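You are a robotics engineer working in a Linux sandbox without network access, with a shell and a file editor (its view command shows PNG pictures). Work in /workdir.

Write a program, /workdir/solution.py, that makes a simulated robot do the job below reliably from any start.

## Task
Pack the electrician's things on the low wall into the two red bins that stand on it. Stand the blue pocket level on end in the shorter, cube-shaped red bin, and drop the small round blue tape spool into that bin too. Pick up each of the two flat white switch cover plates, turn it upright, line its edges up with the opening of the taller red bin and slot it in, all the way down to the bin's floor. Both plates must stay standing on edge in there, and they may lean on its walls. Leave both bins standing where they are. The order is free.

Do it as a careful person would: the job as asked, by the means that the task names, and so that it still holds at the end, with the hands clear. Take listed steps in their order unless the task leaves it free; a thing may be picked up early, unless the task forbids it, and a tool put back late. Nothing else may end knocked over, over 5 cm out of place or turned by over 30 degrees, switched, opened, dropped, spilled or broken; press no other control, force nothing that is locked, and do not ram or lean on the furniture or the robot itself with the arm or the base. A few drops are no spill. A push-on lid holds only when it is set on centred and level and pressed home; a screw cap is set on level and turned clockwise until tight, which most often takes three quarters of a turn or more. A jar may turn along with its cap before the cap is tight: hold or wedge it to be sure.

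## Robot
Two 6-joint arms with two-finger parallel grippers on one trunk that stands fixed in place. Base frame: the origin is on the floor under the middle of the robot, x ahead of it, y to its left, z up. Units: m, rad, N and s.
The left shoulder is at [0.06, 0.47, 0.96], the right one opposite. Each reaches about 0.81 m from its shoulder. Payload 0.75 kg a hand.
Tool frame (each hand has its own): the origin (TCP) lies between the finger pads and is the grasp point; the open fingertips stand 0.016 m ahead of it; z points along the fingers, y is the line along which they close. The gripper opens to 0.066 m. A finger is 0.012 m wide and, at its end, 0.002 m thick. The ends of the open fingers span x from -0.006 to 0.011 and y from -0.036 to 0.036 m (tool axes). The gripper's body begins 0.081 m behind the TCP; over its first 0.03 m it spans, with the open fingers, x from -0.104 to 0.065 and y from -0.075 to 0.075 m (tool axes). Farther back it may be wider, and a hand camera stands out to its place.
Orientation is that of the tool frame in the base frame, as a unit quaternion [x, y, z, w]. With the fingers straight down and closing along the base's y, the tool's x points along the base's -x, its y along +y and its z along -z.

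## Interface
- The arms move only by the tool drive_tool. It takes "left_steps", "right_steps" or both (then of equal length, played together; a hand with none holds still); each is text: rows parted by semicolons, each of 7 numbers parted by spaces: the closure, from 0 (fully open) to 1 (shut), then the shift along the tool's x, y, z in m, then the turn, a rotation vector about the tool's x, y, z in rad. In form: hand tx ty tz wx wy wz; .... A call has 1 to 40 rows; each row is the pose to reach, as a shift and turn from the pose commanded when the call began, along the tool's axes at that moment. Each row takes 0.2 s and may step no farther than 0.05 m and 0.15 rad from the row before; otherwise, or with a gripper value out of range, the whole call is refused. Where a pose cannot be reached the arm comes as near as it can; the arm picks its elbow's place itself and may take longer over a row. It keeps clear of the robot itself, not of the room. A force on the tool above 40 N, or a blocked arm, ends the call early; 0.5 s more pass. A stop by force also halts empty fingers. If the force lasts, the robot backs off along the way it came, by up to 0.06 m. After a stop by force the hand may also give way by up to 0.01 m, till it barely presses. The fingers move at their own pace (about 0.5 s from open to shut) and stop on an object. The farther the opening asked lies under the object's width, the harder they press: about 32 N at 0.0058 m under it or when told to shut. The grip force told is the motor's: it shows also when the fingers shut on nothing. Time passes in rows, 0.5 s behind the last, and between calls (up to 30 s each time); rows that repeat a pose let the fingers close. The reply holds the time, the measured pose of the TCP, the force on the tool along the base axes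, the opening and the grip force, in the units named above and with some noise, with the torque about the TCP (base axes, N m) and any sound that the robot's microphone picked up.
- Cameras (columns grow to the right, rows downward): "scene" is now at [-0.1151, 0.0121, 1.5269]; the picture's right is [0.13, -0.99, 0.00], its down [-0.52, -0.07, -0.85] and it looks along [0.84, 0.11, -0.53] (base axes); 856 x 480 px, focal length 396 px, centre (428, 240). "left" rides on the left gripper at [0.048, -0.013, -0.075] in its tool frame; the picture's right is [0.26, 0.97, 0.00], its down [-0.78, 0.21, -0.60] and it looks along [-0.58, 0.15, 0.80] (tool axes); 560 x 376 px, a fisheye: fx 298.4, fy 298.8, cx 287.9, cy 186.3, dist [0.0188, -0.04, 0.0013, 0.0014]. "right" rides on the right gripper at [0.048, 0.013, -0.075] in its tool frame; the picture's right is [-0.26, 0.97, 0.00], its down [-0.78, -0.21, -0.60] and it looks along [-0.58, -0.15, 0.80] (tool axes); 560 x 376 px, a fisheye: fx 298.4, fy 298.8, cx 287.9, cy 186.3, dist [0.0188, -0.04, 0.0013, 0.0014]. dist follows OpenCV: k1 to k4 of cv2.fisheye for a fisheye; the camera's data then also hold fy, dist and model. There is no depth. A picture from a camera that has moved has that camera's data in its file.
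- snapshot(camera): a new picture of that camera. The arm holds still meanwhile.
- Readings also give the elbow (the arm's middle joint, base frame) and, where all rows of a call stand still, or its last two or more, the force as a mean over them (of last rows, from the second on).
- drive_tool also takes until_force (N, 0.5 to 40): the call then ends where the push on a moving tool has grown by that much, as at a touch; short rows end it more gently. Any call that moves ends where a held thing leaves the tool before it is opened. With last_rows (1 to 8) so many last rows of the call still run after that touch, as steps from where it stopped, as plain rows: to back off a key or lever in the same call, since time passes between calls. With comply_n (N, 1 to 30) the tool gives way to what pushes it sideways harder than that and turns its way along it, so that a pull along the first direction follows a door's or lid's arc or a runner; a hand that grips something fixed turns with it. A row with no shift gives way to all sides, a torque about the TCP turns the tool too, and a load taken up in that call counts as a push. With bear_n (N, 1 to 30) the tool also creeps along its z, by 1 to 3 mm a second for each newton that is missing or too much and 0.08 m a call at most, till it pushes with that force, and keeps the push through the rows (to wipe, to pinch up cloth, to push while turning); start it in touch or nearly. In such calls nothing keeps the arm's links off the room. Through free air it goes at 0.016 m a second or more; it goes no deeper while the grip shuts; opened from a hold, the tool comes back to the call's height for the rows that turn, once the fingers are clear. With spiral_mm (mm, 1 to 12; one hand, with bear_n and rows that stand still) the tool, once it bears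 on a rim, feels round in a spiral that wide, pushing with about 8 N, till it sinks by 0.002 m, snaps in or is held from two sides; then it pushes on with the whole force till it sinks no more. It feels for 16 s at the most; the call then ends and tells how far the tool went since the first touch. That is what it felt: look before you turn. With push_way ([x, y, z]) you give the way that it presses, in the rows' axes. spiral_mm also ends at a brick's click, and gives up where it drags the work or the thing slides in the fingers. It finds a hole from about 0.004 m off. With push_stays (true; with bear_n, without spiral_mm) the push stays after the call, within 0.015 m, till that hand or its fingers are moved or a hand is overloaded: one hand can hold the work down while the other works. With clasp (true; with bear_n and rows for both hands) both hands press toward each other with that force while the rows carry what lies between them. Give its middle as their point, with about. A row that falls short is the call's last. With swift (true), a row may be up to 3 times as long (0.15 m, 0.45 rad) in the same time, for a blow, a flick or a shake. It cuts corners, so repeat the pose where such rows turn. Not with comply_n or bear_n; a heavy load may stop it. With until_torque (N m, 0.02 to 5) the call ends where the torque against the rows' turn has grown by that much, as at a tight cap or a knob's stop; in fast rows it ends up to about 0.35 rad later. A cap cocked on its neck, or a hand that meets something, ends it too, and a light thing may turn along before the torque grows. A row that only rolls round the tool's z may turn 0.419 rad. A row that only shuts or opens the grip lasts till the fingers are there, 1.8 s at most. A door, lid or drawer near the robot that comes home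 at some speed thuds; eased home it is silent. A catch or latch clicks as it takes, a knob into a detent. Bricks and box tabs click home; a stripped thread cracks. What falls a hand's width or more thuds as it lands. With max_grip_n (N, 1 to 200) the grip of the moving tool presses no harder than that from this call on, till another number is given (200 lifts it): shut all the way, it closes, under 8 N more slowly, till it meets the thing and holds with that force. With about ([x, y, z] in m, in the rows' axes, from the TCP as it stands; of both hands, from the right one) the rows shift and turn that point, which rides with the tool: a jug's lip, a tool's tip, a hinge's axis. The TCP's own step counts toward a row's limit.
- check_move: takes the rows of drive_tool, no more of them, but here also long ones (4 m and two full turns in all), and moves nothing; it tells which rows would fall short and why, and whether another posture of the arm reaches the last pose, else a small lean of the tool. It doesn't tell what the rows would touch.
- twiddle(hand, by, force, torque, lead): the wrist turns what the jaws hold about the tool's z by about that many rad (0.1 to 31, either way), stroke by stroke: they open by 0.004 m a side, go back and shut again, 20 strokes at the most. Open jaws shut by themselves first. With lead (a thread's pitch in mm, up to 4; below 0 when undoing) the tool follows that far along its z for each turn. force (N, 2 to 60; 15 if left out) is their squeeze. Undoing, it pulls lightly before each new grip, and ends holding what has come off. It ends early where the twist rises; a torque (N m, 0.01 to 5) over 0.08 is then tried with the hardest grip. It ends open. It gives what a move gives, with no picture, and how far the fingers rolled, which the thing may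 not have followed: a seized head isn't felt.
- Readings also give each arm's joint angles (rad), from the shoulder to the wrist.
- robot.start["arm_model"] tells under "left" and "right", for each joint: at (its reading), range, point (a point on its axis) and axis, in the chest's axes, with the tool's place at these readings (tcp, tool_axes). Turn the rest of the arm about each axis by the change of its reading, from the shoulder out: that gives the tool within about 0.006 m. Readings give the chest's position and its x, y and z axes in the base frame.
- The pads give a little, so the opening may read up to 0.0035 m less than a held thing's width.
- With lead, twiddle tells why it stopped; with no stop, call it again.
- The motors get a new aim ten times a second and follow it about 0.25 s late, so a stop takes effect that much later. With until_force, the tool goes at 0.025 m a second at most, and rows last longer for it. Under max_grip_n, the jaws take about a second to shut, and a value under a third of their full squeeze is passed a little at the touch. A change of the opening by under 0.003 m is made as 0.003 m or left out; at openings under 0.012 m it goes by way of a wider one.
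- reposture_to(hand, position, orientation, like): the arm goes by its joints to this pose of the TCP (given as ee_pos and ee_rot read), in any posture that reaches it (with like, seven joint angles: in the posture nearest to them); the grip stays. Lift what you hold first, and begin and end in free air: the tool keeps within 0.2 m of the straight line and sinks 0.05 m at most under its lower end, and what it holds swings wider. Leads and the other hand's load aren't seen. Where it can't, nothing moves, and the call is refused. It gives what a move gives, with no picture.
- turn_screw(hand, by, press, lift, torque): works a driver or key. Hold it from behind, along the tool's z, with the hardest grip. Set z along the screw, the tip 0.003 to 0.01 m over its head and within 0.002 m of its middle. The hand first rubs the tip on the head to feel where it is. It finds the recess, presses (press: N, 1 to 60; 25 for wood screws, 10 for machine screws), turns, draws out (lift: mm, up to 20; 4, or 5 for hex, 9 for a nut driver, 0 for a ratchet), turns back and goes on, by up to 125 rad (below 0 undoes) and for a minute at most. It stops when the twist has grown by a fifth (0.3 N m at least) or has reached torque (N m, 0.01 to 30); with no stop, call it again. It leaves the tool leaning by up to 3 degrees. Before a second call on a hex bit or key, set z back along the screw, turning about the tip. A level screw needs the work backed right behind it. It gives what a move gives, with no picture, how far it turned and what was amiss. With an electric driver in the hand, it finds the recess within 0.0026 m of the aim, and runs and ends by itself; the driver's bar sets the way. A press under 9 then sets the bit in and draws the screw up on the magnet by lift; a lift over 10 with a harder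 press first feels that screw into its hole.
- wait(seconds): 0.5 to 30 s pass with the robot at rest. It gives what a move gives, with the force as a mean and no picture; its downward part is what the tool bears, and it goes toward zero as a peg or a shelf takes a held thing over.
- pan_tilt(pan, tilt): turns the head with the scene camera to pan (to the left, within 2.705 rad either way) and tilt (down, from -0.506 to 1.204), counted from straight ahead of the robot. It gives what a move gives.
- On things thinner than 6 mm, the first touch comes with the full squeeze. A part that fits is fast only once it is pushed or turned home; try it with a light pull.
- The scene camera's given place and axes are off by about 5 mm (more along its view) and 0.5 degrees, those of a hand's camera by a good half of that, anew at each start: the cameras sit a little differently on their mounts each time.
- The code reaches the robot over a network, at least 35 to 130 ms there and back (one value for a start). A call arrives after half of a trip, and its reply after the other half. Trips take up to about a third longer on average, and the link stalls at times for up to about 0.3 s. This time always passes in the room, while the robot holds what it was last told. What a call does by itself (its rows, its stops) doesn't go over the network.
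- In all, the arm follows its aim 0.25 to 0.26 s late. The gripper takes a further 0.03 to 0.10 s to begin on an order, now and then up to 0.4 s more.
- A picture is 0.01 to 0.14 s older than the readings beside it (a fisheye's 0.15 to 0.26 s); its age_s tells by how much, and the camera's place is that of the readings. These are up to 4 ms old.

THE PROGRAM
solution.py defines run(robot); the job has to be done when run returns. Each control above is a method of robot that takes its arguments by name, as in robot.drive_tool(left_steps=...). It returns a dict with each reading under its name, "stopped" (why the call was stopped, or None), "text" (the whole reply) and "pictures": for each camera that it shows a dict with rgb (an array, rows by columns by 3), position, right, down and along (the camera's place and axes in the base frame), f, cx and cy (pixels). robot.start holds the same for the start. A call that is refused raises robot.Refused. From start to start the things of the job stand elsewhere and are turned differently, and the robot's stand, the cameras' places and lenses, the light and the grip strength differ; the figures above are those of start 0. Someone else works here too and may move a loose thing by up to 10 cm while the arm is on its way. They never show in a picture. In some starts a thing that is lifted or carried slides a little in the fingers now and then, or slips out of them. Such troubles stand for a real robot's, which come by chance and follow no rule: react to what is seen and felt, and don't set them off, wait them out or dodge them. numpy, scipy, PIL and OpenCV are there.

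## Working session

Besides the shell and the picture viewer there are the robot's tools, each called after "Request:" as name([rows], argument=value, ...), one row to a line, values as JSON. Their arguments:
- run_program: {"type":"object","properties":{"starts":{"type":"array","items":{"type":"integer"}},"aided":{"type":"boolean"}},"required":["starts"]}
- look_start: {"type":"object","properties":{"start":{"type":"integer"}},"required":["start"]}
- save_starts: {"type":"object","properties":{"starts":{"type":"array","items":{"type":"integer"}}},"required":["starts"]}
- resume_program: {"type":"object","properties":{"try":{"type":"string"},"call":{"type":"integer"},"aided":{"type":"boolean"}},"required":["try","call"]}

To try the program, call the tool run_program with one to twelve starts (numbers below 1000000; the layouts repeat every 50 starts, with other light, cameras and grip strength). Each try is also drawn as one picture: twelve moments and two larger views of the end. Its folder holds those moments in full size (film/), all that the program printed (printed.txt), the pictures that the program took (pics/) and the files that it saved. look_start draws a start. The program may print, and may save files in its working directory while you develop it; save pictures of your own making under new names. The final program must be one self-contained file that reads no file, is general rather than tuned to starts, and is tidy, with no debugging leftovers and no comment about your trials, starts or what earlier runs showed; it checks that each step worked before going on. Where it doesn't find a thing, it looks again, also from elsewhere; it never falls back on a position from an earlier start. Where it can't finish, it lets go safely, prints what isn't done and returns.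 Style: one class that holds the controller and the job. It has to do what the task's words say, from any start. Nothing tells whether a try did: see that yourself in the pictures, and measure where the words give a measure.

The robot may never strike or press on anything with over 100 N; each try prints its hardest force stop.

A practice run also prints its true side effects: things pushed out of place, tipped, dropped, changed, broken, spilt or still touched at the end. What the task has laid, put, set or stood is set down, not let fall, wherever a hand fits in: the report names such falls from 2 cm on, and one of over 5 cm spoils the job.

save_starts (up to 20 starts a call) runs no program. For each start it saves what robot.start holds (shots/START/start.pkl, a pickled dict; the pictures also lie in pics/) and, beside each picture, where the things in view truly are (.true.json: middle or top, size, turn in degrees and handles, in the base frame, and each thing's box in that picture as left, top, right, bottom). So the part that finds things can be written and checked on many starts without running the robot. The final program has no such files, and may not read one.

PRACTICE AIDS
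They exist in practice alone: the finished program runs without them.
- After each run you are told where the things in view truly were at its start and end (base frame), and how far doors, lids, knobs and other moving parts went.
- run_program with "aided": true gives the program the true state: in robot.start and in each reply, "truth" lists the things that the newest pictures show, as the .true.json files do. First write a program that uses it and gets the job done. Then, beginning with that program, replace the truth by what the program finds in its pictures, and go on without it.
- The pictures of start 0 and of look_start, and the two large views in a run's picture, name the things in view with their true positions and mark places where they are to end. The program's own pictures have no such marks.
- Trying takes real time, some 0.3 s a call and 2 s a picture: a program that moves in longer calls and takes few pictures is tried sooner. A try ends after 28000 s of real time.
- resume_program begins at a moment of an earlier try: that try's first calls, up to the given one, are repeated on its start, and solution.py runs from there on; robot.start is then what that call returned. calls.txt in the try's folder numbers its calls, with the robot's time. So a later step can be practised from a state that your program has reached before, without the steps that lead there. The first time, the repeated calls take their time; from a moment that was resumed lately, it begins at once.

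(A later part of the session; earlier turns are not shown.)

```bash
cd /workdir/dev; sed -n 1,270p p4_exec.py
```

```text
    # ------------------------------------------------------------ keeping track of things

    def park(self, hand):
        if np.abs(self.parking(hand) - self.arms[hand].goal).max() > 0.2:
            self.travel(hand, self.parking(hand))

    def loose(self):
        return [thing for thing in self.things.values() if thing.model and not thing.holder and not thing.packed]

    def survey(self):
        """Finds the things that aren't where they were thought to be: with the head, then with the hands."""
        missing = self.loose()
        for thing in missing:
            if thing.pose is not None:
                thing.was_at = thing.pose
        for pan, tilt in HEAD_TURNS:
            self.order("pan_tilt", pan=pan, tilt=tilt)
            view = self.take("scene")
            if self.wall.pose is None:
                self.find_wall(view)
            report = self.fit(view).report
            missing = self.find(view, [thing for thing in missing if thing.pose is None or (
                report[thing.name].worst < 0.4 if report[thing.name].shown > 12 else thing.missed)])
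            if all(thing.searches > 1 for thing in missing):
                break
        if (pan, tilt) != HEAD_TURNS[0]:
            self.order("pan_tilt", pan=HEAD_TURNS[0][0], tilt=HEAD_TURNS[0][1])
        self.fence_off()
        for hand in HANDS:
            self.search(hand, [thing for thing in missing if thing.pose is None and thing.searches < 2])
        for thing in self.loose():
            thing.searches = 0 if thing.pose is not None else thing.searches + 1
            if thing.pose is not None and thing.was_at is not None:
                if thing.model.colour == "red":
                    self.carry_contents(thing)
                if thing.missed and apart(thing.pose, thing.was_at)[0] < 0.008:
                    thing.least -= 0.15
            thing.missed = False
        self.fence_off()

    def search(self, hand, missing):
        """Looks along the wall for things with a hand's camera."""
        if not missing or self.held(hand):
            return
        for share in (0.9, 0.5, 0.1):
            spot = carried(self.wall.pose, np.array([WALL_WIDTH / 2, share * self.arms[hand].shoulder[1], 0]))
            with suppress(Setback):
                self.travel(hand, self.viewpoint(hand, spot, 15, 0.33))
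                missing = self.find(self.take(hand), missing)
            if not missing:
                break
        self.park(hand)

    def carry_contents(self, vessel):
        """What is packed goes along with a bin that has been found anew."""
        period = math.pi if vessel is self.tall else math.pi / 2
        turn = heading_of(vessel.pose[:3, 0]) - heading_of(vessel.was_at[:3, 0])
        vessel.pose = vessel.pose @ spin(Z, wrapped(turn, period) - turn)
        for thing in self.plates if vessel is self.tall else [self.level]:
            if thing.packed:
                self.stow(thing, thing.inside)

    def stow(self, thing, inside):
        """Notes where a thing stands in its bin."""
        thing.packed, thing.inside = True, inside
        self.put(thing, self.bin_for(thing).pose @ inside, [0] * 6)

    def bin_for(self, thing):
        return self.cube if thing.model.colour == "blue" else self.tall

    def play(self, thing):
        """How far a thing may have shifted and turned unnoticed: in the fingers, or on the wall."""
        if thing.holder:
            return [0.005, 0.0007, 0.005, 1 * DEG, 6 * DEG, 1 * DEG]
        return [0.007, 0.007, 0, 0, 0, 5 * DEG]

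    def reconsider(self, view, thing, seen):
        """Starts a thing afresh if it fits the picture clearly better nearby; tells whether it does."""
        pose, covariance = thing.pose, self.covariance.copy()
        if thing.holder:
            guesses = [pose @ frame(X * shift) for shift in (-0.015, 0.015, -0.035, 0.035)]
            guesses += [spin(Y, angle * DEG) @ pose for angle in (-15, 15, -32, 32)]
        else:
            guesses = [frame(0.015 * way) @ pose for way in (X, -X, Y, -Y)]
        best = self.choose(view, thing, [pose, *guesses], self.play(thing))
        if best.worst > 0.65 and best.match * best.shown > 1.15 * seen.match * seen.shown:
            return True
        thing.pose, self.covariance = pose, covariance
        return False

    def confirm(self, camera, *things, trusting=False):
        """Looks, and makes sure that the things are about where they are thought to be."""
        view = self.take(camera)
        for thing in things:
            if thing.holder and not self.gripping(thing.holder):
                raise Setback(f"the {thing.name} has slipped out of the fingers")
            if thing.holder:
                self.blur(thing.slot, np.multiply(self.play(thing), 0.2))
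        report = self.fit(view).report
        for thing in things:
            seen = report[thing.name]
            if seen.shown < 13 or thing.holder and (trusting or thing is self.spool):
                continue
            doubtful = seen.worst < (0.6 if thing.holder else thing.least)
            if doubtful and not self.reconsider(view, thing, seen) and not thing.holder:
                thing.missed = True
                raise Setback(f"the {thing.name} isn't where it was")
        return self.absorb(view)

    def gripping(self, hand):
        return self.reading[f"{hand}_finger_gap"] > 0.002

    def peer(self, hand, vessel):
        """Looks into a bin from above; gives the picture with a grid of rays through the opening."""
        self.set_gap(hand, FULL_GAP)
        self.travel(hand, self.viewpoint(hand, vessel.pose[:3, 3] + Z * 0.04, 0, 0.18))
        view = self.confirm(hand, vessel)
        camera, steps = self.poses_in(view, self.state)[0], np.linspace(-0.46, 0.46, 80)
        spots = carried(vessel.pose, np.array(list(itertools.product(steps, steps, [0.5]))) * vessel.model.size)
        pixels = project(view.lens, camera, spots).reshape(len(steps), len(steps), 2)
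        return Record(view=view, eye=camera[:3, 3], rays=unit(spots - camera[:3, 3]),
                      free=sampled(view.free, pixels) > 0.99, rgb=sampled(cv2.blur(view.image, (2, 2)), pixels))

    def calibrate(self, hand, *things):
        """Looks at things from two sides, which tells how far the arm is off its readings."""
        if self.arms[hand].calibrated:
            return
        middle = np.mean([thing.pose[:3, 3] for thing in things], axis=0)
        self.travel(hand, self.viewpoint(hand, middle, 30, 0.28, -10))
        self.look(hand)
        self.travel(hand, self.viewpoint(hand, middle, 5, 0.24, 15))
        view = self.take(hand)
        if any(thing is self.tall for thing in things):
            self.choose(view, self.tall, [self.tall.pose, self.tall.pose @ spin(Z, math.pi / 2)], self.play(self.tall))
        self.absorb(view)
        self.arms[hand].calibrated = True

    def take_turn(self, hand):
        """Gets the other arm out of the way."""
        self.park(other_hand(hand))

    # ------------------------------------------------------------ picking up and setting down

    def arrive(self, hand, make_plan, *things, second_look=False):
        """Goes to the start of a plan, and plans again till a look from there bears the plan out."""
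        for _ in range(4):
            plan = make_plan()
            if not plan:
                raise Setback(f"the {hand} hand finds no way to reach the {things[0].name}")
            before = [thing.pose for thing in things]
            if not self.held(hand) and self.arms[hand].gap != plan.gap:
                self.set_gap(hand, plan.gap)
            self.travel(hand, plan.q)
            self.confirm(hand, *things)
            if second_look:
                self.confirm("scene", things[-1])
            changes = np.array([apart(pose, thing.pose) for pose, thing in zip(before, things)])
            if np.all(changes < (0.005, 4 * DEG)):
                plan.relative = [inverse(before[0]) @ pose for pose in plan.poses]
                return plan
        raise Setback(f"the {things[0].name} doesn't stay put")

    def back_out(self, hand):
        """Leaves a tight place by the way noted for it; if that is out of reach, upward from the shoulder."""
        arm = self.arms[hand]
        way_out, arm.way_out = arm.way_out, []
        if not way_out:
            return
        if not self.trace(hand, subdivided([self.tool_at(hand, arm.goal), *way_out], 0.016, 0.1), arm.goal):
            way_out = [self.tool_at(hand, arm.goal - [0, lift, 0, 0, 0, 0]) for lift in (0.04, 0.08, 0.12)]
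        self.follow(hand, way_out)

    def pick(self, hand, thing, make_plan):
        """Takes hold of a thing by a plan, looking on the way in, and lifts it."""
        camera = "scene" if thing.model is MODELS["plate"] else hand
        plan = self.arrive(hand, make_plan, thing, second_look=camera != hand)
        *approach, grasp = plan.relative
        self.arms[hand].way_out = plan.poses[-2::-1]
        for stops, speed in (([*approach, between(approach[-1], grasp, 0.55)], 0.08), ([grasp], 0.04)):
            before = thing.pose
            self.follow(hand, [thing.pose @ stop for stop in stops], speed)
            self.confirm(camera, thing)
            if apart(before, thing.pose)[0] > 0.005:
                raise Setback(f"the {thing.name} has shifted")
        self.settle(hand, 0.003)
        for force in thing.model.squeezes:
            self.set_gap(hand, 0, max_grip_n=force)
        if not thing.model.grips[0] < self.reading[f"{hand}_finger_gap"] < thing.model.grips[1]:
            self.set_gap(hand, plan.gap)
            raise Setback(f"the fingers didn't close on the {thing.name}")
        thing.lay_at = thing.pose @ plan.end
        self.put(thing, self.seated(thing, inverse(self.tool(hand)) @ thing.lay_at),
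                 [0.002, 0.0005, 0.002, 1 * DEG, 3 * DEG, 1 * DEG], hand)
        self.arms[hand].way_out = []
        self.follow(hand, [self.stand_off(hand, self.tool(hand), Z * 0.035)], 0.05)
        self.confirm(camera, thing)

    def seated(self, thing, pose):
        """A thing's pose in the hand once the fingers have squared it and centred it."""
        faces = pose[:3, 2 if thing.model is MODELS["plate"] else 1]
        if thing is self.spool:
            faces = unit(Y - pose[1, 2] * pose[:3, 2])
        squared = frame(turn=np.cross(faces * np.sign(faces[1]), Y)) @ pose
        return frame(-Y * squared[1, 3]) @ squared

    def lower(self, hand, target, path, looks=(), feel=0.0):
        """Takes the load along a path in a target's frame, looking before some of its stops.

        With feel it goes up to that much further, till the arm falls behind its aim because
        the load stands. An arm that stays behind well before the end has met something.
        """
        load, arm, end = self.held(hand), self.arms[hand], path[-1][2, 3]
        if feel:
            path = path[:-1] + [frame(Z * height) @ path[-1] for height in np.arange(0.012, -feel - 0.001, -0.004)]
        for k, stop in enumerate(path):
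            if k in looks:
                self.confirm(hand, target, load, trusting=load is not self.level)
            arm.way_out.insert(0, self.tool_at(hand, arm.goal))
            goal = target.pose @ stop @ inverse(load.pose)
            self.follow(hand, [goal], 0.05)
            if stop[2, 3] > end + 0.01:
                self.settle(hand, 0.0038)
            behind = self.tool(hand)[2, 3] - goal[2, 3]
            left = behind + stop[2, 3] - end
            if behind > 0.007:
                self.follow(hand, [frame(Z * (behind - 0.003)) @ goal], 0.05)
                if left > 0.025:
                    raise Setback(f"the {load.name} has met something on its way down")
            if behind > 0.0038 and left < 0.025:
                return

    def release(self, hand, gap):
        """Opens the fingers; the load is then a thing of the room again."""
        load = self.held(hand)
        pose = self.place(load)
        self.set_gap(hand, gap)
        self.put(load, pose, [0.003] * 3 + [2 * DEG] * 3)
        return load

    def put_in(self, hand, plan, looks, feel=0.0):
        """Lowers the load into a bin and lets go. One that slips out on the way down is looked for in the bin, too."""
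        try:
            self.lower(hand, self.bin_for(self.held(hand)), plan.path, looks, feel)
        except Setback:
            if self.gripping(hand):
                raise
        self.stow(self.release(hand, plan.gap), plan.path[-1])

    def lay_down(self, hand, *places, **options):
        """Lays the load on the wall, at the best of some places."""
        load = self.held(hand)
        plan = self.arrive(hand, lambda: self.plan_laying(hand, *places, **options), load)
        self.lower(hand, self.wall, plan.path)
        self.release(hand, plan.gap)
        spot = (*load.pose[:2, 3], WALL_TOP + load.model.size[2] / 2)
        self.put(load, frame(spot, Z * heading_of(load.pose[:3, 0])), self.play(load))
        self.arms[hand].way_out = plan.poses[-1:]
        self.back_out(hand)
        self.confirm(hand, load)

    def put_back(self, hand):
        """Lays a load that can't be packed now down about where it was picked up."""
        x, y = self.held(hand).lay_at[:2, 3]
        self.lay_down(hand, costs((0.022, 0.03, 0.042, 0.056, 0.07), 0.05, x - self.wall.pose[0, 3]),
                      costs(y + np.array([0, -0.015, 0.015, -0.04, 0.04, -0.08, 0.08]), 0.05, y))

    # ------------------------------------------------------------ the level and the spool

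    def pack_level(self):
```

```bash
cd /workdir/dev; sed -n 271,520p p4_exec.py; cat p5_run.py; cat harness.py x4.py
```

```text
        hand, level, cube = "left", self.level, self.cube
        self.take_turn(hand)
        if not level.packed:
            self.calibrate(hand, level, cube)
            if not level.holder:
                if level.lay_at is not None:
                    self.find_side(hand)
                self.pick(hand, level, lambda: self.plan_level(hand))
            plan = self.arrive(hand, lambda: self.plan_standing(hand, level.pose), cube, level, second_look=True)
            self.put_in(hand, plan, (2, 3), feel=0.016)
            self.arms[hand].way_out = [self.stand_off(hand, self.tool(hand), -0.06 * self.tool(hand)[:3, 2])]
            self.back_out(hand)
        self.find_standing(self.peer(hand, cube).view)

    def find_side(self, hand):
        """Finds out which of its sides the level lies on, once it has been handled."""
        level, found = self.level, []
        x, y, heading = *level.pose[:2, 3], heading_of(level.pose[:3, 0])
        self.travel(hand, self.viewpoint(hand, level.pose[:3, 3], 5, 0.2))
        view = self.take(hand)
        for level.model in MODELS["level"], MODELS["level on its side"]:
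            lying = frame((x, y, WALL_TOP + level.model.size[2] / 2), Z * heading)
            found.append((self.trial(view, level, lying, self.play(level)), level.model))
        best, level.model = max(found, key=lambda pair: pair[0].score)
        self.put(level, best.pose, self.play(level))
        self.absorb(view)

    def find_standing(self, view):
        """Makes sure that the level is in the cube bin, and finds out how it stands there."""
        level, cube, spread = self.level, self.cube, [0.003, 0.003, 0.001] + [3 * DEG] * 3
        stood, length = cube.pose @ level.inside, level.model.size[0]
        if self.choose(view, level, [stood], spread).match < 0.5:
            foot = np.array([*carried(stood, X * length / 2)[:2], WALL_TOP + BIN_FLOOR])
            guesses = [stood]
            for heading, roll in itertools.product(np.arange(0, 360, 20) * DEG, (0, math.pi / 2)):
                way, spot = cube.pose[:3, :2].T @ spin(Z, heading)[:3, 0], carried(inverse(cube.pose), foot)[:2]
                reach = np.min((cube.model.size[:2] / 2 - 0.016 - spot * np.sign(way)) / (np.abs(way) + 1e-6))
                guesses.append(frame(foot, Z * heading) @ spin(Y, math.atan2(reach, cube.model.size[2]))
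                               @ frame(Z * length / 2) @ hanging(roll))
            if self.choose(view, level, guesses, spread).match < 0.4:
                level.packed, level.pose = False, None
                raise Setback("the level isn't seen in the cube bin")
        level.inside = inverse(cube.pose) @ level.pose

    def relay_spool(self):
        """The right hand moves the spool to where the left one reaches it."""
        hand, spool = "right", self.spool
        self.take_turn(hand)
        self.calibrate(hand, *[thing for thing in (self.tall, spool) if thing.pose is not None and not thing.holder])
        if not spool.holder:
            self.pick(hand, spool, lambda: self.plan_spool(hand, spool.pose))
        self.lay_down(hand, costs((0.04, 0.055), 0.05, 0.055), costs(np.arange(-0.04, 0.13, 0.02), 0.01, 0.06),
                      for_other=True)

    def pack_spool(self):
        hand, spool, cube = "left", self.spool, self.cube
        if spool.holder == "right" or not (spool.holder or spool.packed or self.plan_spool(hand, spool.pose)):
            self.relay_spool()
        self.take_turn(hand)
        if not spool.packed:
            self.calibrate(hand, cube)
            if not spool.holder:
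                self.pick(hand, spool, lambda: self.plan_spool(hand, spool.pose))
            self.put_in(hand, self.arrive(hand, lambda: self.plan_drop(hand), cube, spool), (2,))
            spool.pose = None
            self.back_out(hand)
        inside = self.peer(hand, cube)
        if self.level.packed:
            self.find_standing(inside.view)
            beside = np.isinf(first_hit(placed(self.level.model.body, self.level.pose), inside.eye, inside.rays, 0.004))
            inside.free &= beside.reshape(inside.free.shape)
        if np.mean(inside.free & (tinge("blue", cv2.blur(inside.rgb, (3, 3))) > 0)) < 0.012:
            spool.packed = False
            raise Setback("the spool isn't seen in the cube bin")

    # ------------------------------------------------------------ the plates

    def stroke(self, hand, plate, hold):
        """Slides a plate under two fingertips, one stroke of the way to where it can be pinched."""
        plan = self.arrive(hand, lambda: self.plan_sliding(hand, plate, hold), plate)
        self.arms[hand].way_out = plan.poses[:1]
        self.follow(hand, [frame(Z * 0.008) @ plate.pose @ plan.hold])
        self.confirm(hand, plate)
        self.follow(hand, [frame(-Z * 0.004) @ plate.pose @ plan.hold], 0.025)
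        self.confirm(hand, plate)
        start, grip = plate.pose, inverse(plate.pose) @ self.tool(hand)
        grip = frame((*grip[:2, 3], plan.hold[2, 3] - 0.004)) @ frame(turn=turn_of(grip))
        self.arms[hand].way_out = [self.stand_off(hand, plan.finish @ grip, Z * 0.044)]
        self.follow(hand, [between(start, plan.finish, share) @ grip for share in np.linspace(0, 1, 6)[1:]], 0.05)
        self.back_out(hand)
        view = self.take(hand)
        guesses = [frame(plan.finish[:3, 3], turn_of(between(start, plan.finish, share))) for share in (1, 0.8, 0.55)]
        if self.choose(view, plate, guesses + [start], self.play(plate)).worst < 0.5:
            plate.missed = True
            raise Setback(f"the {plate.name} didn't slide as planned")
        self.absorb(view)

    def fetch_plate(self, hand, plate):
        """Slides a plate's end out over the wall's edge and pinches it there."""
        slotting = self.plan_slotting(hand, plate, [(angle * 0.00002, self.plate_hold(angle)) for angle in range(0, 76, 15)])
        if not slotting:
            raise Setback(f"no way found to slot the {plate.name} in")
        for _ in range(8):
            if self.plan_pickup(hand, plate, plate.pose, slotting.hold):
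                return self.pick(hand, plate, lambda: self.plan_pickup(hand, plate, plate.pose, slotting.hold, 0.002))
            self.stroke(hand, plate, slotting.hold)
        raise Setback(f"the {plate.name} doesn't get to the wall's edge")

    def pack_plate(self, plate):
        hand, tall = "right", self.tall
        self.take_turn(hand)
        if not plate.packed:
            self.calibrate(hand, tall, plate)
            if not plate.holder:
                self.fetch_plate(hand, plate)
            plan = self.arrive(hand, lambda: self.plan_slotting(hand, plate, [(0, inverse(plate.pose))]), tall, plate,
                               second_look=True)
            self.put_in(hand, plan, (2, 4))
            plate.stand = plan.stand
            above = self.stand_off(hand, self.tool(hand), Z * 0.055)
            self.arms[hand].way_out = [above, self.stand_off(hand, above, Z * 0.01 - 0.04 * self.toward(hand, above))]
            self.back_out(hand)
        self.find_slotted(self.peer(hand, tall), plate)

    def find_slotted(self, inside, plate):
        """Makes sure that a plate is in the tall bin, and finds out how it has come to rest.

        Its likely poses are drawn and compared with what the picture shows beyond the plate before it.
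        """
        tall, half, (turn, aside, lean) = self.tall, plate.model.size / 2, plate.stand
        earlier = [other.inside for other in self.plates if other.packed and other is not plate]
        walls = first_hit(placed(tall.model.body, tall.pose), inside.eye, inside.rays)
        top = abs(spin(Z, turn)[:2, 1] @ tall.model.size[:2]) / 2 - BIN_WALL - 1.3 * half[2]

        def detail(picture):
            picture = picture.reshape(inside.free.shape)
            return ((cv2.GaussianBlur(picture, None, 0.8) - cv2.GaussianBlur(picture, None, 4)) * inside.free).ravel()

        def drawn(poses):
            """How plates would look: fading downward, with a dark slot, and with a light or a dark top edge."""
            pictures, nearest = np.zeros((2, len(walls))), walls
            for pose in poses:
                hit = first_hit(placed(plate.model.body, tall.pose @ pose), inside.eye, inside.rays)
                spots = carried(inverse(tall.pose @ pose), inside.eye + np.minimum(hit, 1)[:, None] * inside.rays)
                slot = np.all(np.abs(spots[:, :2]) < (0.008, 0.004), axis=1)
                shades = 1 - np.outer((0, 0.7), spots[:, 0] < 0.0001 - half[0])
                pictures = np.where(hit < nearest, (0.62 - 7 * spots[:, 0] - 1.3 * slot) * shades, pictures)
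                nearest = np.minimum(nearest, hit)
            return np.array([detail(picture) for picture in pictures])

        def resting(foot, side, skew, layer):
            tilt = abs(side) * math.asin((side * (top - 2.1 * half[2] * layer) - foot) / (2 * half[0]))
            return self.slotted(turn + skew * DEG, foot, tilt)

        known = drawn(earlier)
        explain = np.linalg.pinv(known)

        def novel(details):
            return unit(details - details @ explain @ known)

        seen = novel(detail(np.sqrt(inside.rgb[..., 1])))
        ways = costs((-3, 0, 3), 0.002), costs(range(len(earlier) + 1), 0)
        outcomes = choices(costs(aside + np.linspace(-0.015, 0.015, 13), 3, aside), costs((-1, 0, 1), 0.04, np.sign(lean)), *ways)
        for side in (-1, 1):
            outcomes += choices({side * (0.004 - top): 0.03, side * (0.009 - top): 0.03}, {side: 0}, *ways)
        poses = [(cost, resting(*choice)) for cost, choice in outcomes]
        score, best = max(((np.max(novel(drawn([*earlier, pose])) @ seen) - cost, pose) for cost, pose in poses
                           if all(apart(pose, other)[0] > 0.004 for other in earlier)), key=lambda pair: pair[0])
        rgb = cv2.blur(inside.rgb, (3, 3))
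        if score < 0.11 or np.mean(inside.free & (rgb[..., 1] > 0.55 * (rgb[..., 0] + 5))) < 0.02:
            plate.packed, plate.pose = False, None
            raise Setback(f"the {plate.name} isn't seen in the tall bin")
        self.stow(plate, best)

    # ------------------------------------------------------------ the job

    def prepare(self):
        for hand in HANDS:
            self.swing(hand, self.parking(hand))
            self.sight_fingers(hand)
        self.survey()

    def recover(self):
        """Gets the hands out of tight places and finds out where the things are."""
        for hand in HANDS:
            load = self.held(hand)
            if load and not self.gripping(hand):
                load.pose = load.holder = None
            self.back_out(hand)
            if not self.held(hand):
                if self.arms[hand].gap == 0:
                    self.set_gap(hand, FULL_GAP)
                self.park(hand)
        self.survey()
        if any(self.held(hand) and self.bin_for(self.held(hand)).pose is None for hand in HANDS):
            self.clear_hands()
            self.survey()

    def persist(self, step, tries):
        """Tries a step till it works, looking at everything afresh after each setback."""
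        for _ in range(tries):
            try:
                if self.upset and self.wall.pose is not None:
                    self.recover()
                self.upset = False
                step()
                return
            except (Setback, self.robot.Refused) as setback:
                print(f"Setback: {setback}")
                self.upset = True

    def pack(self, thing):
        for needed in (self.bin_for(thing), thing):
            if needed.pose is None and not needed.packed:
                raise Setback(f"the {needed.name} isn't found")
        if thing is self.level:
            self.pack_level()
        elif thing is self.spool:
            self.pack_spool()
        else:
            self.pack_plate(thing)
        thing.done = True

    def empty_hands(self):
        for hand in HANDS:
            if self.held(hand):
                self.put_back(hand)

    def clear_hands(self):
        self.empty_hands()
        for hand in HANDS:
            self.park(hand)

    def work(self):
        """The level goes in before the spool, which would lie in its way; the plate nearer to its bin before the other."""
        self.persist(self.prepare, 3)
        for last_round in (False, True):
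            plates = sorted(self.plates, key=lambda plate: math.inf if plate.pose is None else -plate.pose[1, 3])
            for thing in (self.level, self.spool, *plates):
                if not thing.done and (thing is not self.spool or self.level.done or last_round):
                    self.persist(partial(self.pack, thing), 5)
                    self.persist(self.empty_hands, 3)
        self.persist(self.clear_hands, 3)
        for thing in (self.level, self.spool, *self.plates):
            if not (thing.done and thing.packed):
                print(f"Not done: the {thing.name} isn't packed.")
            elif thing is not self.spool and slant_of(thing.pose) > 30 * DEG:
                print(f"The {thing.name} is in its bin, but has come to lean by over 30 degrees.")


def run(robot):
    Packer(robot).work()

VERBOSE=False
import builtins
_LOG=open('debug.txt','w')
def dbg(*a):
    builtins.print(*a,file=_LOG); _LOG.flush()
def print(*a):
    dbg(*a); builtins.print(*a)
class Dev(Packer):
    def __init__(s,robot):
        super().__init__(robot); s.log=[]; s.n=0; s.calls=0; s.truth=None; s.t0=time.time(); s.views=[]
    def order(s,control,**a):
        try: r=super().order(control,**a)
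        except s.robot.Refused as e:
            s.calls+=1; dbg('   REFUSED',s.calls,control,str(e)[:200]); raise
        s.calls+=1
        if 'truth' in r and control=='snapshot': s.truth=r['truth']
        if control!='snapshot':
            s.log.append(dict(n=s.calls,control=control,args=a,reply={k:v for k,v in r.items() if k not in('pictures','truth')},
              goal={h:s.arms[h].goal.copy() for h in HANDS},ways={h:s.arms[h].ways.copy() for h in HANDS},trim={h:s.arms[h].trim.copy() for h in HANDS},held={h:bool(s.held(h)) for h in HANDS}))
            if r.get('stopped'): dbg('   STOP',s.calls,r['stopped'])
            if 'sound' in r.get('text','').lower() or 'thud' in r.get('text',''): dbg('   SOUND',s.calls,[l for l in r['text'].split('\n') if 'sound' in l.lower() or 'thud' in l])
        return r
    def take(s,camera):
        v=super().take(camera); s.n+=1; v.n=s.n; v.truth=s.truth
        s.views.append(dict(n=s.n,view=Record(**{**v.__dict__,'image':v.image.astype(np.float16),'free':v.free.astype(np.float16)}),state=s.state.copy(),cov=s.covariance.copy(),things={k:(None if t.pose is None else t.pose.copy(),t.holder) for k,t in s.things.items()},
            extra={k:dict(packed=t.packed,inside=t.inside,stand=t.stand) for k,t in s.things.items()},reading={k:v for k,v in s.reading.items() if k not in('pictures','truth')}))
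        return v
    def fit(s,view,only=None):
        r=super().fit(view,only); s.last=r; return r
    def absorb(s,view):
        super().absorb(view); r=s.last
        cv2.imwrite('v%02d_%s.jpg'%(view.n,view.camera),overlay(s,view,r.report,1.3),[1,88])
        cmp={n:(d,y) for n,d,y,k,t in compare(s,s.true(view))}
        dbg(' v%02d c%d %s sur %.0f'%(view.n,s.calls,view.camera,r.surprise),' '.join('%s %.2f/%d%s;'%(n[:4],q.worst,q.shown,' (%.0f,%.0f,%.0f,%.0f°)'%(*cmp[n][0],cmp[n][1]) if n in cmp else '') for n,q in r.report.items() if q.shown>3))
        return view
    def true(s,view):
        return view.truth if isinstance(view.truth,list) else (view.truth or {}).get('things',[]) if view.truth else []
    def peer(s,h,vessel):
        r=super().peer(h,vessel)
        tr=[k for k in s.true(r.view) if 'centre' in k and k['name'] in TRUE_NAME.values() and np.linalg.norm(k['centre'][:2]-vessel.pose[:2,3])<.06]
        dbg('   TRUTH v%d'%r.view.n,[(k['name'][:8],tuple(float(x) for x in np.round(k['centre'],3)),k.get('yaw')) for k in tr])
        s.inside=r
        return r
    def find_slotted(s,inside,plate):
        super().find_slotted(inside,plate); T=plate.inside
        tr=[carried(inverse(s.tall.pose),np.array(k['centre'])-np.array(b['centre'])+s.tall.pose[:3,3]) for k in s.true(inside.view) if 'plate' in k['name'] and k['centre'][2]>.9 for b in s.true(inside.view) if b['name']=='tall parts bin' and 'centre' in b]
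        dbg('   SLOTTED',plate.name,'planned',np.round(np.array(plate.stand)*[1/DEG,1e3,1/DEG]),'est',np.round(T[:3,3]*1e3),'lean %.0f'%(slant_of(T)/DEG),'true',*[np.round(t*1e3) for t in tr])
    def choose(s,v,t,poses,spread):
        r=super().choose(v,t,poses,spread)
        if t.packed: dbg('   LEVEL of %d match %.2f worst %.2f shown %d lean %.0f'%(len(poses),r.match,r.worst,r.shown,math.acos(min(1,abs(r.pose[2,0])))/DEG))
        return r
    def pack_spool(s):
        s.inside=None
        try: super().pack_spool()
        finally:
            if s.inside: dbg('   SPOOL blue %.3f'%np.mean(s.inside.free&(tinge("blue",cv2.blur(s.inside.rgb,(3,3)))>0)))
    def follow(s,h,poses,speed=.08):
        super().follow(h,poses,speed)
        if VERBOSE: s.err(h,'c%d'%s.calls)
    def reconsider(s,v,t,m):
        p=t.pose; r=super().reconsider(v,t,m)
        dbg('   RECONSIDER v%d'%v.n,t.name,'%.2f/%.2f/%d'%(m.match,m.worst,m.shown),r,'moved %.0f mm %.0f°'%(apart(p,t.pose)[0]*1e3,apart(p,t.pose)[1]/DEG))
        return r
    def route(s,h,a,b):
        r=super().route(h,a,b)
        if s.held(h): dbg('   ROUTE',[tuple(int(x) for x in carried(s.tool_at(h,q),s.held(h).pose[:3,3])*1e3) for q in [a]+r])
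        return r
    def release(s,h,g):
        s.err(h,'release'); return super().release(h,g)
    def set_gap(s,h,g,**o):
        super().set_gap(h,g,**o); dbg('   c%d gap %.3f -> %.4f'%(s.calls,g,s.reading[h+'_finger_gap']))
    def arrive(s,h,mk,*th,**o):
        def m():
            t=time.time(); p=mk(); dbg('  PLAN',th[0].name,'%.1fs'%(time.time()-t),p and ('cl %.4f'%p.clearance,np.round(p.q,2),getattr(p,'choice',''))); return p
        return super().arrive(h,m,*th,**o)
    def err(s,h,tag=''):
        a=s.tool(h); b=s.tool_at(h,s.arms[h].goal)
        dbg('   %s %s at %s err %s %.1f° F %s gap %.4f'%(tag,h,np.round(a[:3,3],4),np.round((a-b)[:3,3]*1e3,1),apart(a,b)[1]/DEG,s.reading[h+'_contact_force'],s.reading[h+'_finger_gap']))
    def dump(s):
        pickle.dump(dict(log=s.log,views=s.views,start={k:v for k,v in s.robot.start.items() if k not in('pictures','truth')}),open('log.pkl','wb'))
        print('calls',s.calls,'pictures',s.n,'real %.0f s'%(time.time()-s.t0),'sim',s.reading['time_s'])
        dbg('offsets',np.round(s.state[18:30]/DEG,1))

def run(robot):
    P=Dev(robot)
    try: experiment(P)
    except Exception: print(traceback.format_exc())
    P.dump()
def experiment(P): P.work()
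```

```bash
cd /workdir/dev; cat off.py; cat sum.sh show.sh; cat t13.py; cat ed.py; ls ../runs | tail -30
```

```text
import pickle,sys,json,copy
exec(open('/workdir/dev/p1_base.py').read()+open('/workdir/dev/p2_ctrl.py').read()+open('/workdir/dev/p3_job.py').read()+open('/workdir/dev/p4_exec.py').read()+open('/workdir/dev/devtools.py').read())
np.set_printoptions(precision=2,suppress=True,linewidth=200)
class Fake:
    Refused=Exception
    def __init__(s,st): s.start=st
def load(run):
    import glob
    L=pickle.load(open(glob.glob(f'/workdir/runs/{run}'+('' if 'start' in run else '*')+'/log.pkl')[0],'rb'))
    for r in L['views']:
        r['view'].image=r['view'].image.astype(np.float32); r['view'].free=r['view'].free.astype(np.float32)
    return L
def restore(L,r):
    P=Packer(Fake(L['start'])); P.reading=r['reading']; P.state=r['state'].copy(); P.covariance=r['cov'].copy()
    for k,(p,h) in r['things'].items(): P.things[k].pose=p; P.things[k].holder=h
    return P
def truthlist(v): return v.truth if isinstance(v.truth,list) else (v.truth or {}).get('things',[])
def at(run,n):
    L=run if isinstance(run,dict) else load(run); r=[r for r in L['views'] if r['n']==n][0]; P=restore(L,r); v=r['view']; P.angles=v.joints
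    for k,x in r.get('extra',{}).items(): P.things[k].packed=x['packed']; P.things[k].inside=x['inside']; P.things[k].stand=x['stand']
    for h in HANDS: P.arms[h].goal=v.joints[h]
    P.fence_off()
    return P,v
#!/bin/bash
# slotting outcomes of runs
for d in "$@"; do echo "== $(basename $d)"; grep -E "TRUTH.*switch|SLOTTED|Setback|RECONS|STOP|REFUSED|Trace|Error" $d/debug.txt | sed "s/'switch c', //g; s/('tall par'/(bin/; s/  */ /g" | uniq | head -${N:-14} | cut -c1-${W:-150}; done
#!/bin/bash
# events of a run
for d in "$@"; do echo "=== $d"; grep -E "Setback|STOP|RECONS|SOUND|Trace|Error|File|SPOOL|SLOTTED|TRUTH|release|calls|None|AUDIT|Not done|REFUSED|LEVEL" /workdir/runs/$d/debug.txt | cut -c1-${W:-200}; done
exec(open('off.py').read())
import os
def layout(s):
    st=pickle.load(open(f'../shots/{s}/start.pkl','rb')); P=Packer(Fake(st)); T={}
    for c in ('scene','left','right'):
        for k in json.load(open(f'../shots/{s}/pics/000_{c}.true.json'))['things']:
            if 'yaw' in k and 'centre' in k: T[(k['name'],round(k['centre'][1],3))]=k
    P.put(P.wall,frame((.512,0,WALL_TOP)),[0]*6)
    for n,t in P.things.items():
        if n=='wall': continue
        c=sorted([k for (m,_),k in T.items() if m==TRUE_NAME[n]],key=lambda k:-k['centre'][1])
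        if n=='second plate': c=c[1:]
        if c: k=c[0]; t.pose=frame((*k['centre'][:2],WALL_TOP+t.model.size[2]/2),Z*k['yaw']*DEG)
    if P.cube.pose is None:
        keys=[k for (m,_),k in T.items() if m=='key bunch']; y=keys[0]['centre'][1]-.137 if keys else max(.42,P.level.pose[1,3]+.15)
        P.cube.pose=frame((.57,y,WALL_TOP+.0475),Z*s*.3)
    if P.tall.pose is None: P.tall.pose=frame((.57,-.14,WALL_TOP+.0675))
    P.fence_off(); return P
if __name__=='__main__':
  for s in map(int,sys.argv[2:]):
    P=layout(s); print('== start',s,'rel yaw %.0f'%(wrapped(heading_of(P.tall.pose[:3,0])-heading_of(P.toward('right',P.tall.pose)),math.pi)/DEG))
    if 'l' in sys.argv[1]:
        t0=time.time(); p=P.plan_level('left'); t1=time.time()
        if not p: print('  NO LEVEL'); continue
        g=inverse(p.hold); st=P.plan_standing('left',g)
        print('  level %.1fs up %.3f tilt %.0f cam %+.1f cl %.3f q'%(t1-t0,-carried(p.hold,FINGERTIP)[0],math.degrees(math.asin(p.hold[0,2])),p.hold[0,0],p.clearance),p.q,'stand cl %.3f'%st.clearance,st.q)
        P.level.pose=P.cube.pose@st.path[-1]; P.level.packed=True
        t0=time.time(); p=P.plan_spool('left',P.spool.pose)
        if not p:
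            p=P.plan_spool('right',P.spool.pose); print('  RELAY',p and (p.clearance,p.q)); continue
        P.spool.pose=inverse(p.hold); P.spool.holder='left'; d=P.plan_drop('left')
        print('  spool %.1fs tilt %.0f cl %.3f'%(time.time()-t0,math.degrees(math.acos(-p.hold[2,2]*.99999)),p.clearance),p.q,'drop',d and ('%.3f'%d.clearance,d.path[-1][:3,3]*1e3,round(math.degrees(math.acos(-d.poses[-1][2,2]*.99999))),d.q))
    if 'p' in sys.argv[1]:
      for pl in P.plates:
        t0=time.time(); holds=[(a*.00002,P.plate_hold(a)) for a in (0,15,30,45,60,75)]
        p=P.plan_slotting('right',pl,holds); t1=time.time()
        print('  slot %.1fs D %.3f'%(t1-t0,np.linalg.norm((P.tall.pose[:3,3]-P.arms['right'].shoulder)[:2])),p and 'skew %.0f aside %.0f lean %.0f drop %.0f tip %d cl %.1f'%(wrapped(p.stand[0],math.pi)/DEG,p.stand[1]*1e3*np.sign(p.stand[2]),p.stand[2]/DEG,p.choice[1]*1e3,p.choice[2],p.clearance*1e3),end='')
        if not p: break
        if 's' in sys.argv[1]:
          for n in range(8):
            k=P.plan_pickup('right',pl,pl.pose,p.hold)
            if k: print('    pickup cl %.4f'%k.clearance,k.q); break
            t0=time.time(); d=P.plan_sliding('right',pl,p.hold)
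            if not d: print('    NO SLIDE'); break
            print('    slide %.1fs'%(time.time()-t0),pl.pose[:2,3]*1e3,round(heading_of(pl.pose[:3,0])/DEG),'->',d.finish[:2,3]*1e3,round(heading_of(d.finish[:3,0])/DEG),'n',len(d.poses)-1,'sweep %.4f hand %.4f gap %.3f tilt %.0f'%(d.sweep,d.stroke.clearance,d.stroke.gap,math.degrees(math.acos(-d.stroke.hold[2,2]*.99999))))
            pl.pose=d.finish
        turn,aside,lean=p.stand; pl.pose=None
        rest=np.sign(lean)*math.asin(((.0375 if abs(math.sin(turn))<.1 else .0425)-aside*np.sign(lean))/.114); print('      rest %.0f hold %.0f'%(rest/DEG,heading_of(p.hold[:3,2])/DEG))
        pl.pose=P.tall.pose@P.slotted(turn,aside,rest); pl.packed=True
def sub(f,old,new,count=1):
    s=open(f).read(); assert old in s,(f,old); open(f,'w').write(s.replace(old,new,count))
def cut(f,a,b,new):
    s=open(f).read(); i=s.index(a); j=s.index(b,i) if b else len(s); open(f,'w').write(s[:i]+new+s[j:])
021_start11
021_start12
021_start13
021_start2
021_start5
021_start6
021_start7
021_start8
021_start9
022_start10
022_start11
022_start12
022_start14
022_start24
022_start26
022_start5
022_start6
023_start15
023_start16
023_start17
023_start18
023_start19
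023_start20
023_start21
023_start22
023_start23
023_start25
023_start27
023_start28
024_start20
```

```bash
cd /workdir/dev; grep -v "^   c\|ROUTE" ../runs/023_start28/debug.txt | cut -c1-260 | tail -75
```

```text
 v24 c101 left sur 3 wall 0.99/23; cube 0.81/119 (-6,-1,0,-0°); leve 0.51/88 (-7,3,-0,-76°);
   TRUTH v24 [('pocket l', (0.611, 0.553, 0.961), 31.0), ('thread t', (0.587, 0.517, 0.882), -86.0), ('parts bi', (0.585, 0.531, 0.919), 177.0)]
   LEVEL of 1 match 0.55 worst 0.56 shown 87 lean 5
   SPOOL blue 0.132
 v25 c106 right sur 2 wall 0.99/24; tall 0.86/85 (-5,2,1,-1°); firs 0.93/118 (-7,1,-0,1°); seco 0.89/34 (-9,2,-0,1°);
 v26 c110 right sur 9 tall 0.84/145 (-7,-0,1,0°); cube 0.51/37 (-6,-1,1,-0°); firs 0.99/53 (-6,0,-0,1°);
  PLAN first plate 3.4s ('cl 0.0104', array([ 0.41,  0.83,  0.79,  0.55,  1.29, -1.36]), '')
 v27 c114 right sur 7 tall 0.86/174 (-7,1,1,-0°); cube 0.00/49 (-6,-1,1,-0°); leve 0.00/24 (-6,4,-0,-89°); firs 0.79/105 (-6,1,-0,1°);
 v28 c117 right sur 3 tall 0.90/116 (-6,1,1,-0°); cube 0.00/52 (-6,-0,1,-0°); leve 0.00/23 (-6,4,-0,-89°); firs 0.55/101 (-6,1,-0,1°);
 v29 c120 right sur 3 tall 0.94/112 (-6,1,1,-0°); cube 0.00/53 (-5,-0,1,-0°); leve 0.00/24 (-6,4,-0,-89°); firs 0.76/98 (-6,-0,-0,1°);
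 v30 c124 right sur 2 tall 0.93/114 (-6,1,1,-0°); firs 0.75/115 (-5,1,-0,1°);
  PLAN first plate 0.5s ('cl 0.0104', array([ 0.61,  0.7 ,  0.94,  0.1 ,  1.23, -0.25]), '')
 v31 c128 right sur 4 tall 0.95/55 (-7,1,1,-0°); firs 0.95/104 (-5,1,-0,0°);
 v32 c131 right sur 1 tall 0.99/45 (-7,1,1,-0°); firs 0.99/93 (-5,1,-0,0°);
 v33 c134 right sur 3 tall 0.97/43 (-7,1,1,-0°); firs 0.96/91 (-5,-0,-0,1°);
 v34 c138 right sur 0 wall 1.00/4; tall 0.99/51 (-7,1,1,-0°); firs 0.98/105 (-5,1,-0,0°);
  PLAN first plate 0.0s ('cl 0.0073', array([ 0.59,  0.53,  2.19, -0.26, -1.17,  1.66]), '')
 v35 c145 right sur 1 wall 0.93/11; tall 0.89/95 (-6,1,1,-0°);
 v36 c147 scene sur 4 wall 0.99/26; tall 0.77/59 (-6,1,1,-0°); cube 0.93/42 (-5,-0,1,-0°); leve 0.75/26 (-4,1,-0,45°); firs 0.72/24 (-5,1,-0,0°); seco 0.65/23 (-7,0,-0,0°);
 v37 c150 scene sur 1 wall 0.94/27; tall 0.76/59 (-5,1,1,-0°); cube 0.95/42 (-5,-0,1,-0°); leve 0.75/26 (-4,1,-0,32°); firs 0.89/24 (-5,1,-0,0°); seco 0.57/30 (-6,0,-0,0°);
 v38 c153 scene sur 0 wall 0.97/27; tall 0.79/59 (-5,1,1,-0°); cube 0.93/42 (-5,0,1,-0°); leve 0.79/26 (-4,1,-0,26°); firs 0.98/15 (-5,0,-0,0°); seco 0.65/28 (-6,-0,-0,0°);
 v39 c157 scene sur 0 wall 0.99/24; tall 0.77/59 (-5,1,1,-0°); cube 0.96/42 (-5,0,1,-0°); leve 0.77/26 (-4,1,-0,27°); firs 0.98/19 (-4,0,-1,-0°); seco 0.88/18 (-6,-0,-0,0°);
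  PLAN tall bin 1.5s ('cl 0.0034', array([ 0.84,  0.7 ,  0.68, -0.74,  0.81, -2.12]), (array([ 4.712, -0.007, -0.113]), 0.038, 8))
 v40 c167 right sur 3 leve 0.63/20 (-5,1,-0,38°); firs 0.99/15 (-8,-1,2,19°);
 v41 c169 scene sur 0 wall 0.99/32; tall 0.76/44 (-5,1,1,-0°); cube 0.96/42 (-5,0,1,-0°); leve 0.75/26 (-4,1,-0,36°);
 v42 c175 right sur 1 cube 0.86/7 (-5,0,1,-0°); leve 0.65/32 (-3,2,-0,17°); firs 1.00/16 (-8,-2,2,20°);
 v43 c181 right sur 0 cube 0.80/27 (-5,0,1,-0°); leve 0.65/15 (-4,1,-0,17°); firs 0.99/16 (-10,-2,3,40°);
   release right at [0.5956 0.0074 1.0172] err [ 1.1  0.8 -2.5] 0.3° F [-3.5, -5.5, 3.2] gap 0.0045
   RECONSIDER v44 tall bin 0.32/0.02/132 True moved 12 mm 1°
 v44 c193 right sur 1 tall 0.84/131 (-5,-1,1,0°);
   TRUTH v44 [('switch c', (0.601, 0.005, 0.931), -81.0), ('tall par', (0.598, 0.028, 0.939), -82.0)]
   SLOTTED first plate planned [270.  -7.  -6.] est [-23.   0. -10.] lean 19 true [-23.   0.  -8.]
  PLAN second plate 0.3s ('cl 0.0102', array([ 0.23,  0.62,  1.07,  0.04,  1.44, -1.22]), '')
 v45 c197 right sur 3 tall 0.96/29 (-5,-1,1,-0°); seco 0.98/122 (-5,-0,-0,-0°);
 v46 c200 right sur 0 seco 0.98/115 (-5,-0,-0,-0°);
 v47 c203 right sur 6 seco 0.94/114 (-5,-1,-0,-0°);
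 v48 c207 right sur 1 tall 0.97/24 (-5,-1,1,-0°); seco 0.98/118 (-5,-1,-0,0°);
  PLAN second plate 0.0s ('cl 0.0088', array([ 0.82,  0.65,  1.89, -1.4 ,  1.64,  0.94]), '')
 v49 c212 right sur 3 wall 0.97/5;
 v50 c214 scene sur 1 wall 0.99/28; tall 0.72/57 (-4,0,1,-0°); cube 0.94/42 (-5,0,1,-0°); leve 0.75/26 (-3,1,-0,17°); seco 0.90/12 (-4,-1,-0,0°);
 v51 c217 scene sur 0 wall 0.95/30; tall 0.69/57 (-4,0,1,-0°); cube 0.93/42 (-5,0,1,0°); leve 0.74/26 (-3,1,-0,17°); seco 0.78/15 (-4,-1,-0,0°);
 v52 c220 scene sur 0 wall 0.99/29; tall 0.66/57 (-4,0,1,-0°); cube 0.96/42 (-5,0,1,0°); leve 0.75/26 (-3,1,-0,17°); seco 0.77/15 (-4,-1,-0,0°);
 v53 c226 scene sur 0 wall 0.99/29; tall 0.73/57 (-4,0,1,0°); cube 0.96/42 (-5,0,1,0°); leve 0.76/26 (-3,1,-0,17°); seco 0.84/16 (-5,-1,-0,-0°);
  PLAN tall bin 0.7s None
Setback: the right hand finds no way to reach the tall bin
 v54 c229 scene sur 0 wall 0.99/29; tall 0.61/57 (-4,0,1,0°); cube 0.94/42 (-5,0,1,0°); leve 0.76/26 (-3,2,-0,16°); seco 0.85/16 (-5,-1,-0,-0°);
  PLAN tall bin 1.2s None
Setback: the right hand finds no way to reach the tall bin
 v55 c232 scene sur 0 wall 0.99/29; tall 0.77/57 (-4,0,1,-0°); cube 0.94/41 (-5,0,1,0°); leve 0.39/28 (-5,5,-0,-88°); seco 0.87/15 (-5,-2,-1,-0°);
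  PLAN tall bin 0.5s None
Setback: the right hand finds no way to reach the tall bin
 v56 c235 scene sur 0 wall 0.99/29; tall 0.66/57 (-4,0,1,-0°); cube 0.97/41 (-5,0,1,0°); leve 0.41/28 (-5,5,-0,-88°); seco 0.84/15 (-5,-2,-0,-0°);
  PLAN tall bin 1.0s None
Setback: the right hand finds no way to reach the tall bin
 v57 c238 scene sur 0 wall 0.99/29; tall 0.70/57 (-4,0,1,-0°); cube 0.94/41 (-5,0,1,0°); leve 0.40/28 (-5,5,-0,-88°); seco 0.80/14 (-5,-2,-0,-0°);
  PLAN tall bin 0.6s None
Setback: the right hand finds no way to reach the tall bin
 v58 c241 scene sur 0 wall 0.99/29; tall 0.68/57 (-4,0,1,-0°); cube 0.95/41 (-5,0,1,0°); leve 0.43/28 (-5,5,-0,-88°); seco 0.71/14 (-5,-1,-0,0°);
  PLAN second plate 0.2s ('cl 0.0056', array([ 0.73,  0.67,  1.86, -1.49,  1.61,  0.92]), '')
 v59 c244 right sur 0 wall 1.00/14; seco 0.98/16 (-5,-1,-0,-0°);
   release right at [ 0.4814 -0.3493  0.8767] err [-1.7 -0.7  1.9] 0.3° F [-8.4, -7.9, 7.9] gap 0.0045
 v60 c250 right sur 0 
Setback: no way found to slot the second plate in
 v61 c256 scene sur 0 wall 0.99/42; tall 0.70/57; cube 0.96/41 (-5,0,1,0°); leve 0.43/28 (-5,5,-0,-88°); seco 0.60/35 (-3,-2,-0,0°);
Setback: no way found to slot the second plate in
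 v62 c259 scene sur 0 wall 0.99/42; tall 0.72/57; cube 0.94/41 (-4,0,1,0°); leve 0.40/28 (-5,5,-0,-88°); seco 0.60/35 (-4,-2,-0,0°);
Setback: no way found to slot the second plate in
 v63 c262 scene sur 0 wall 0.99/42; tall 0.70/57; cube 0.96/41 (-4,0,1,0°); leve 0.40/28 (-5,5,-0,-88°); seco 0.60/35 (-3,-2,-0,0°);
Setback: no way found to slot the second plate in
 v64 c265 scene sur 0 wall 0.99/42; tall 0.71/57; cube 0.94/41 (-4,0,1,0°); leve 0.39/28 (-5,5,-0,-88°); seco 0.61/35 (-3,-2,-0,0°);
Setback: no way found to slot the second plate in
 v65 c268 scene sur 0 wall 0.99/42; tall 0.74/57; cube 0.96/41 (-4,0,1,0°); leve 0.40/28 (-5,5,-0,-88°); seco 0.60/35 (-3,-2,-0,0°);
Not done: the second plate isn't packed.
calls 268 pictures 65 real 305 s sim 294.4
offsets [-1.5 -1.2  1.7  3.7 -0.5  1.4  0.9 -0.   0.2 -2.1  0.4  1.9]
```

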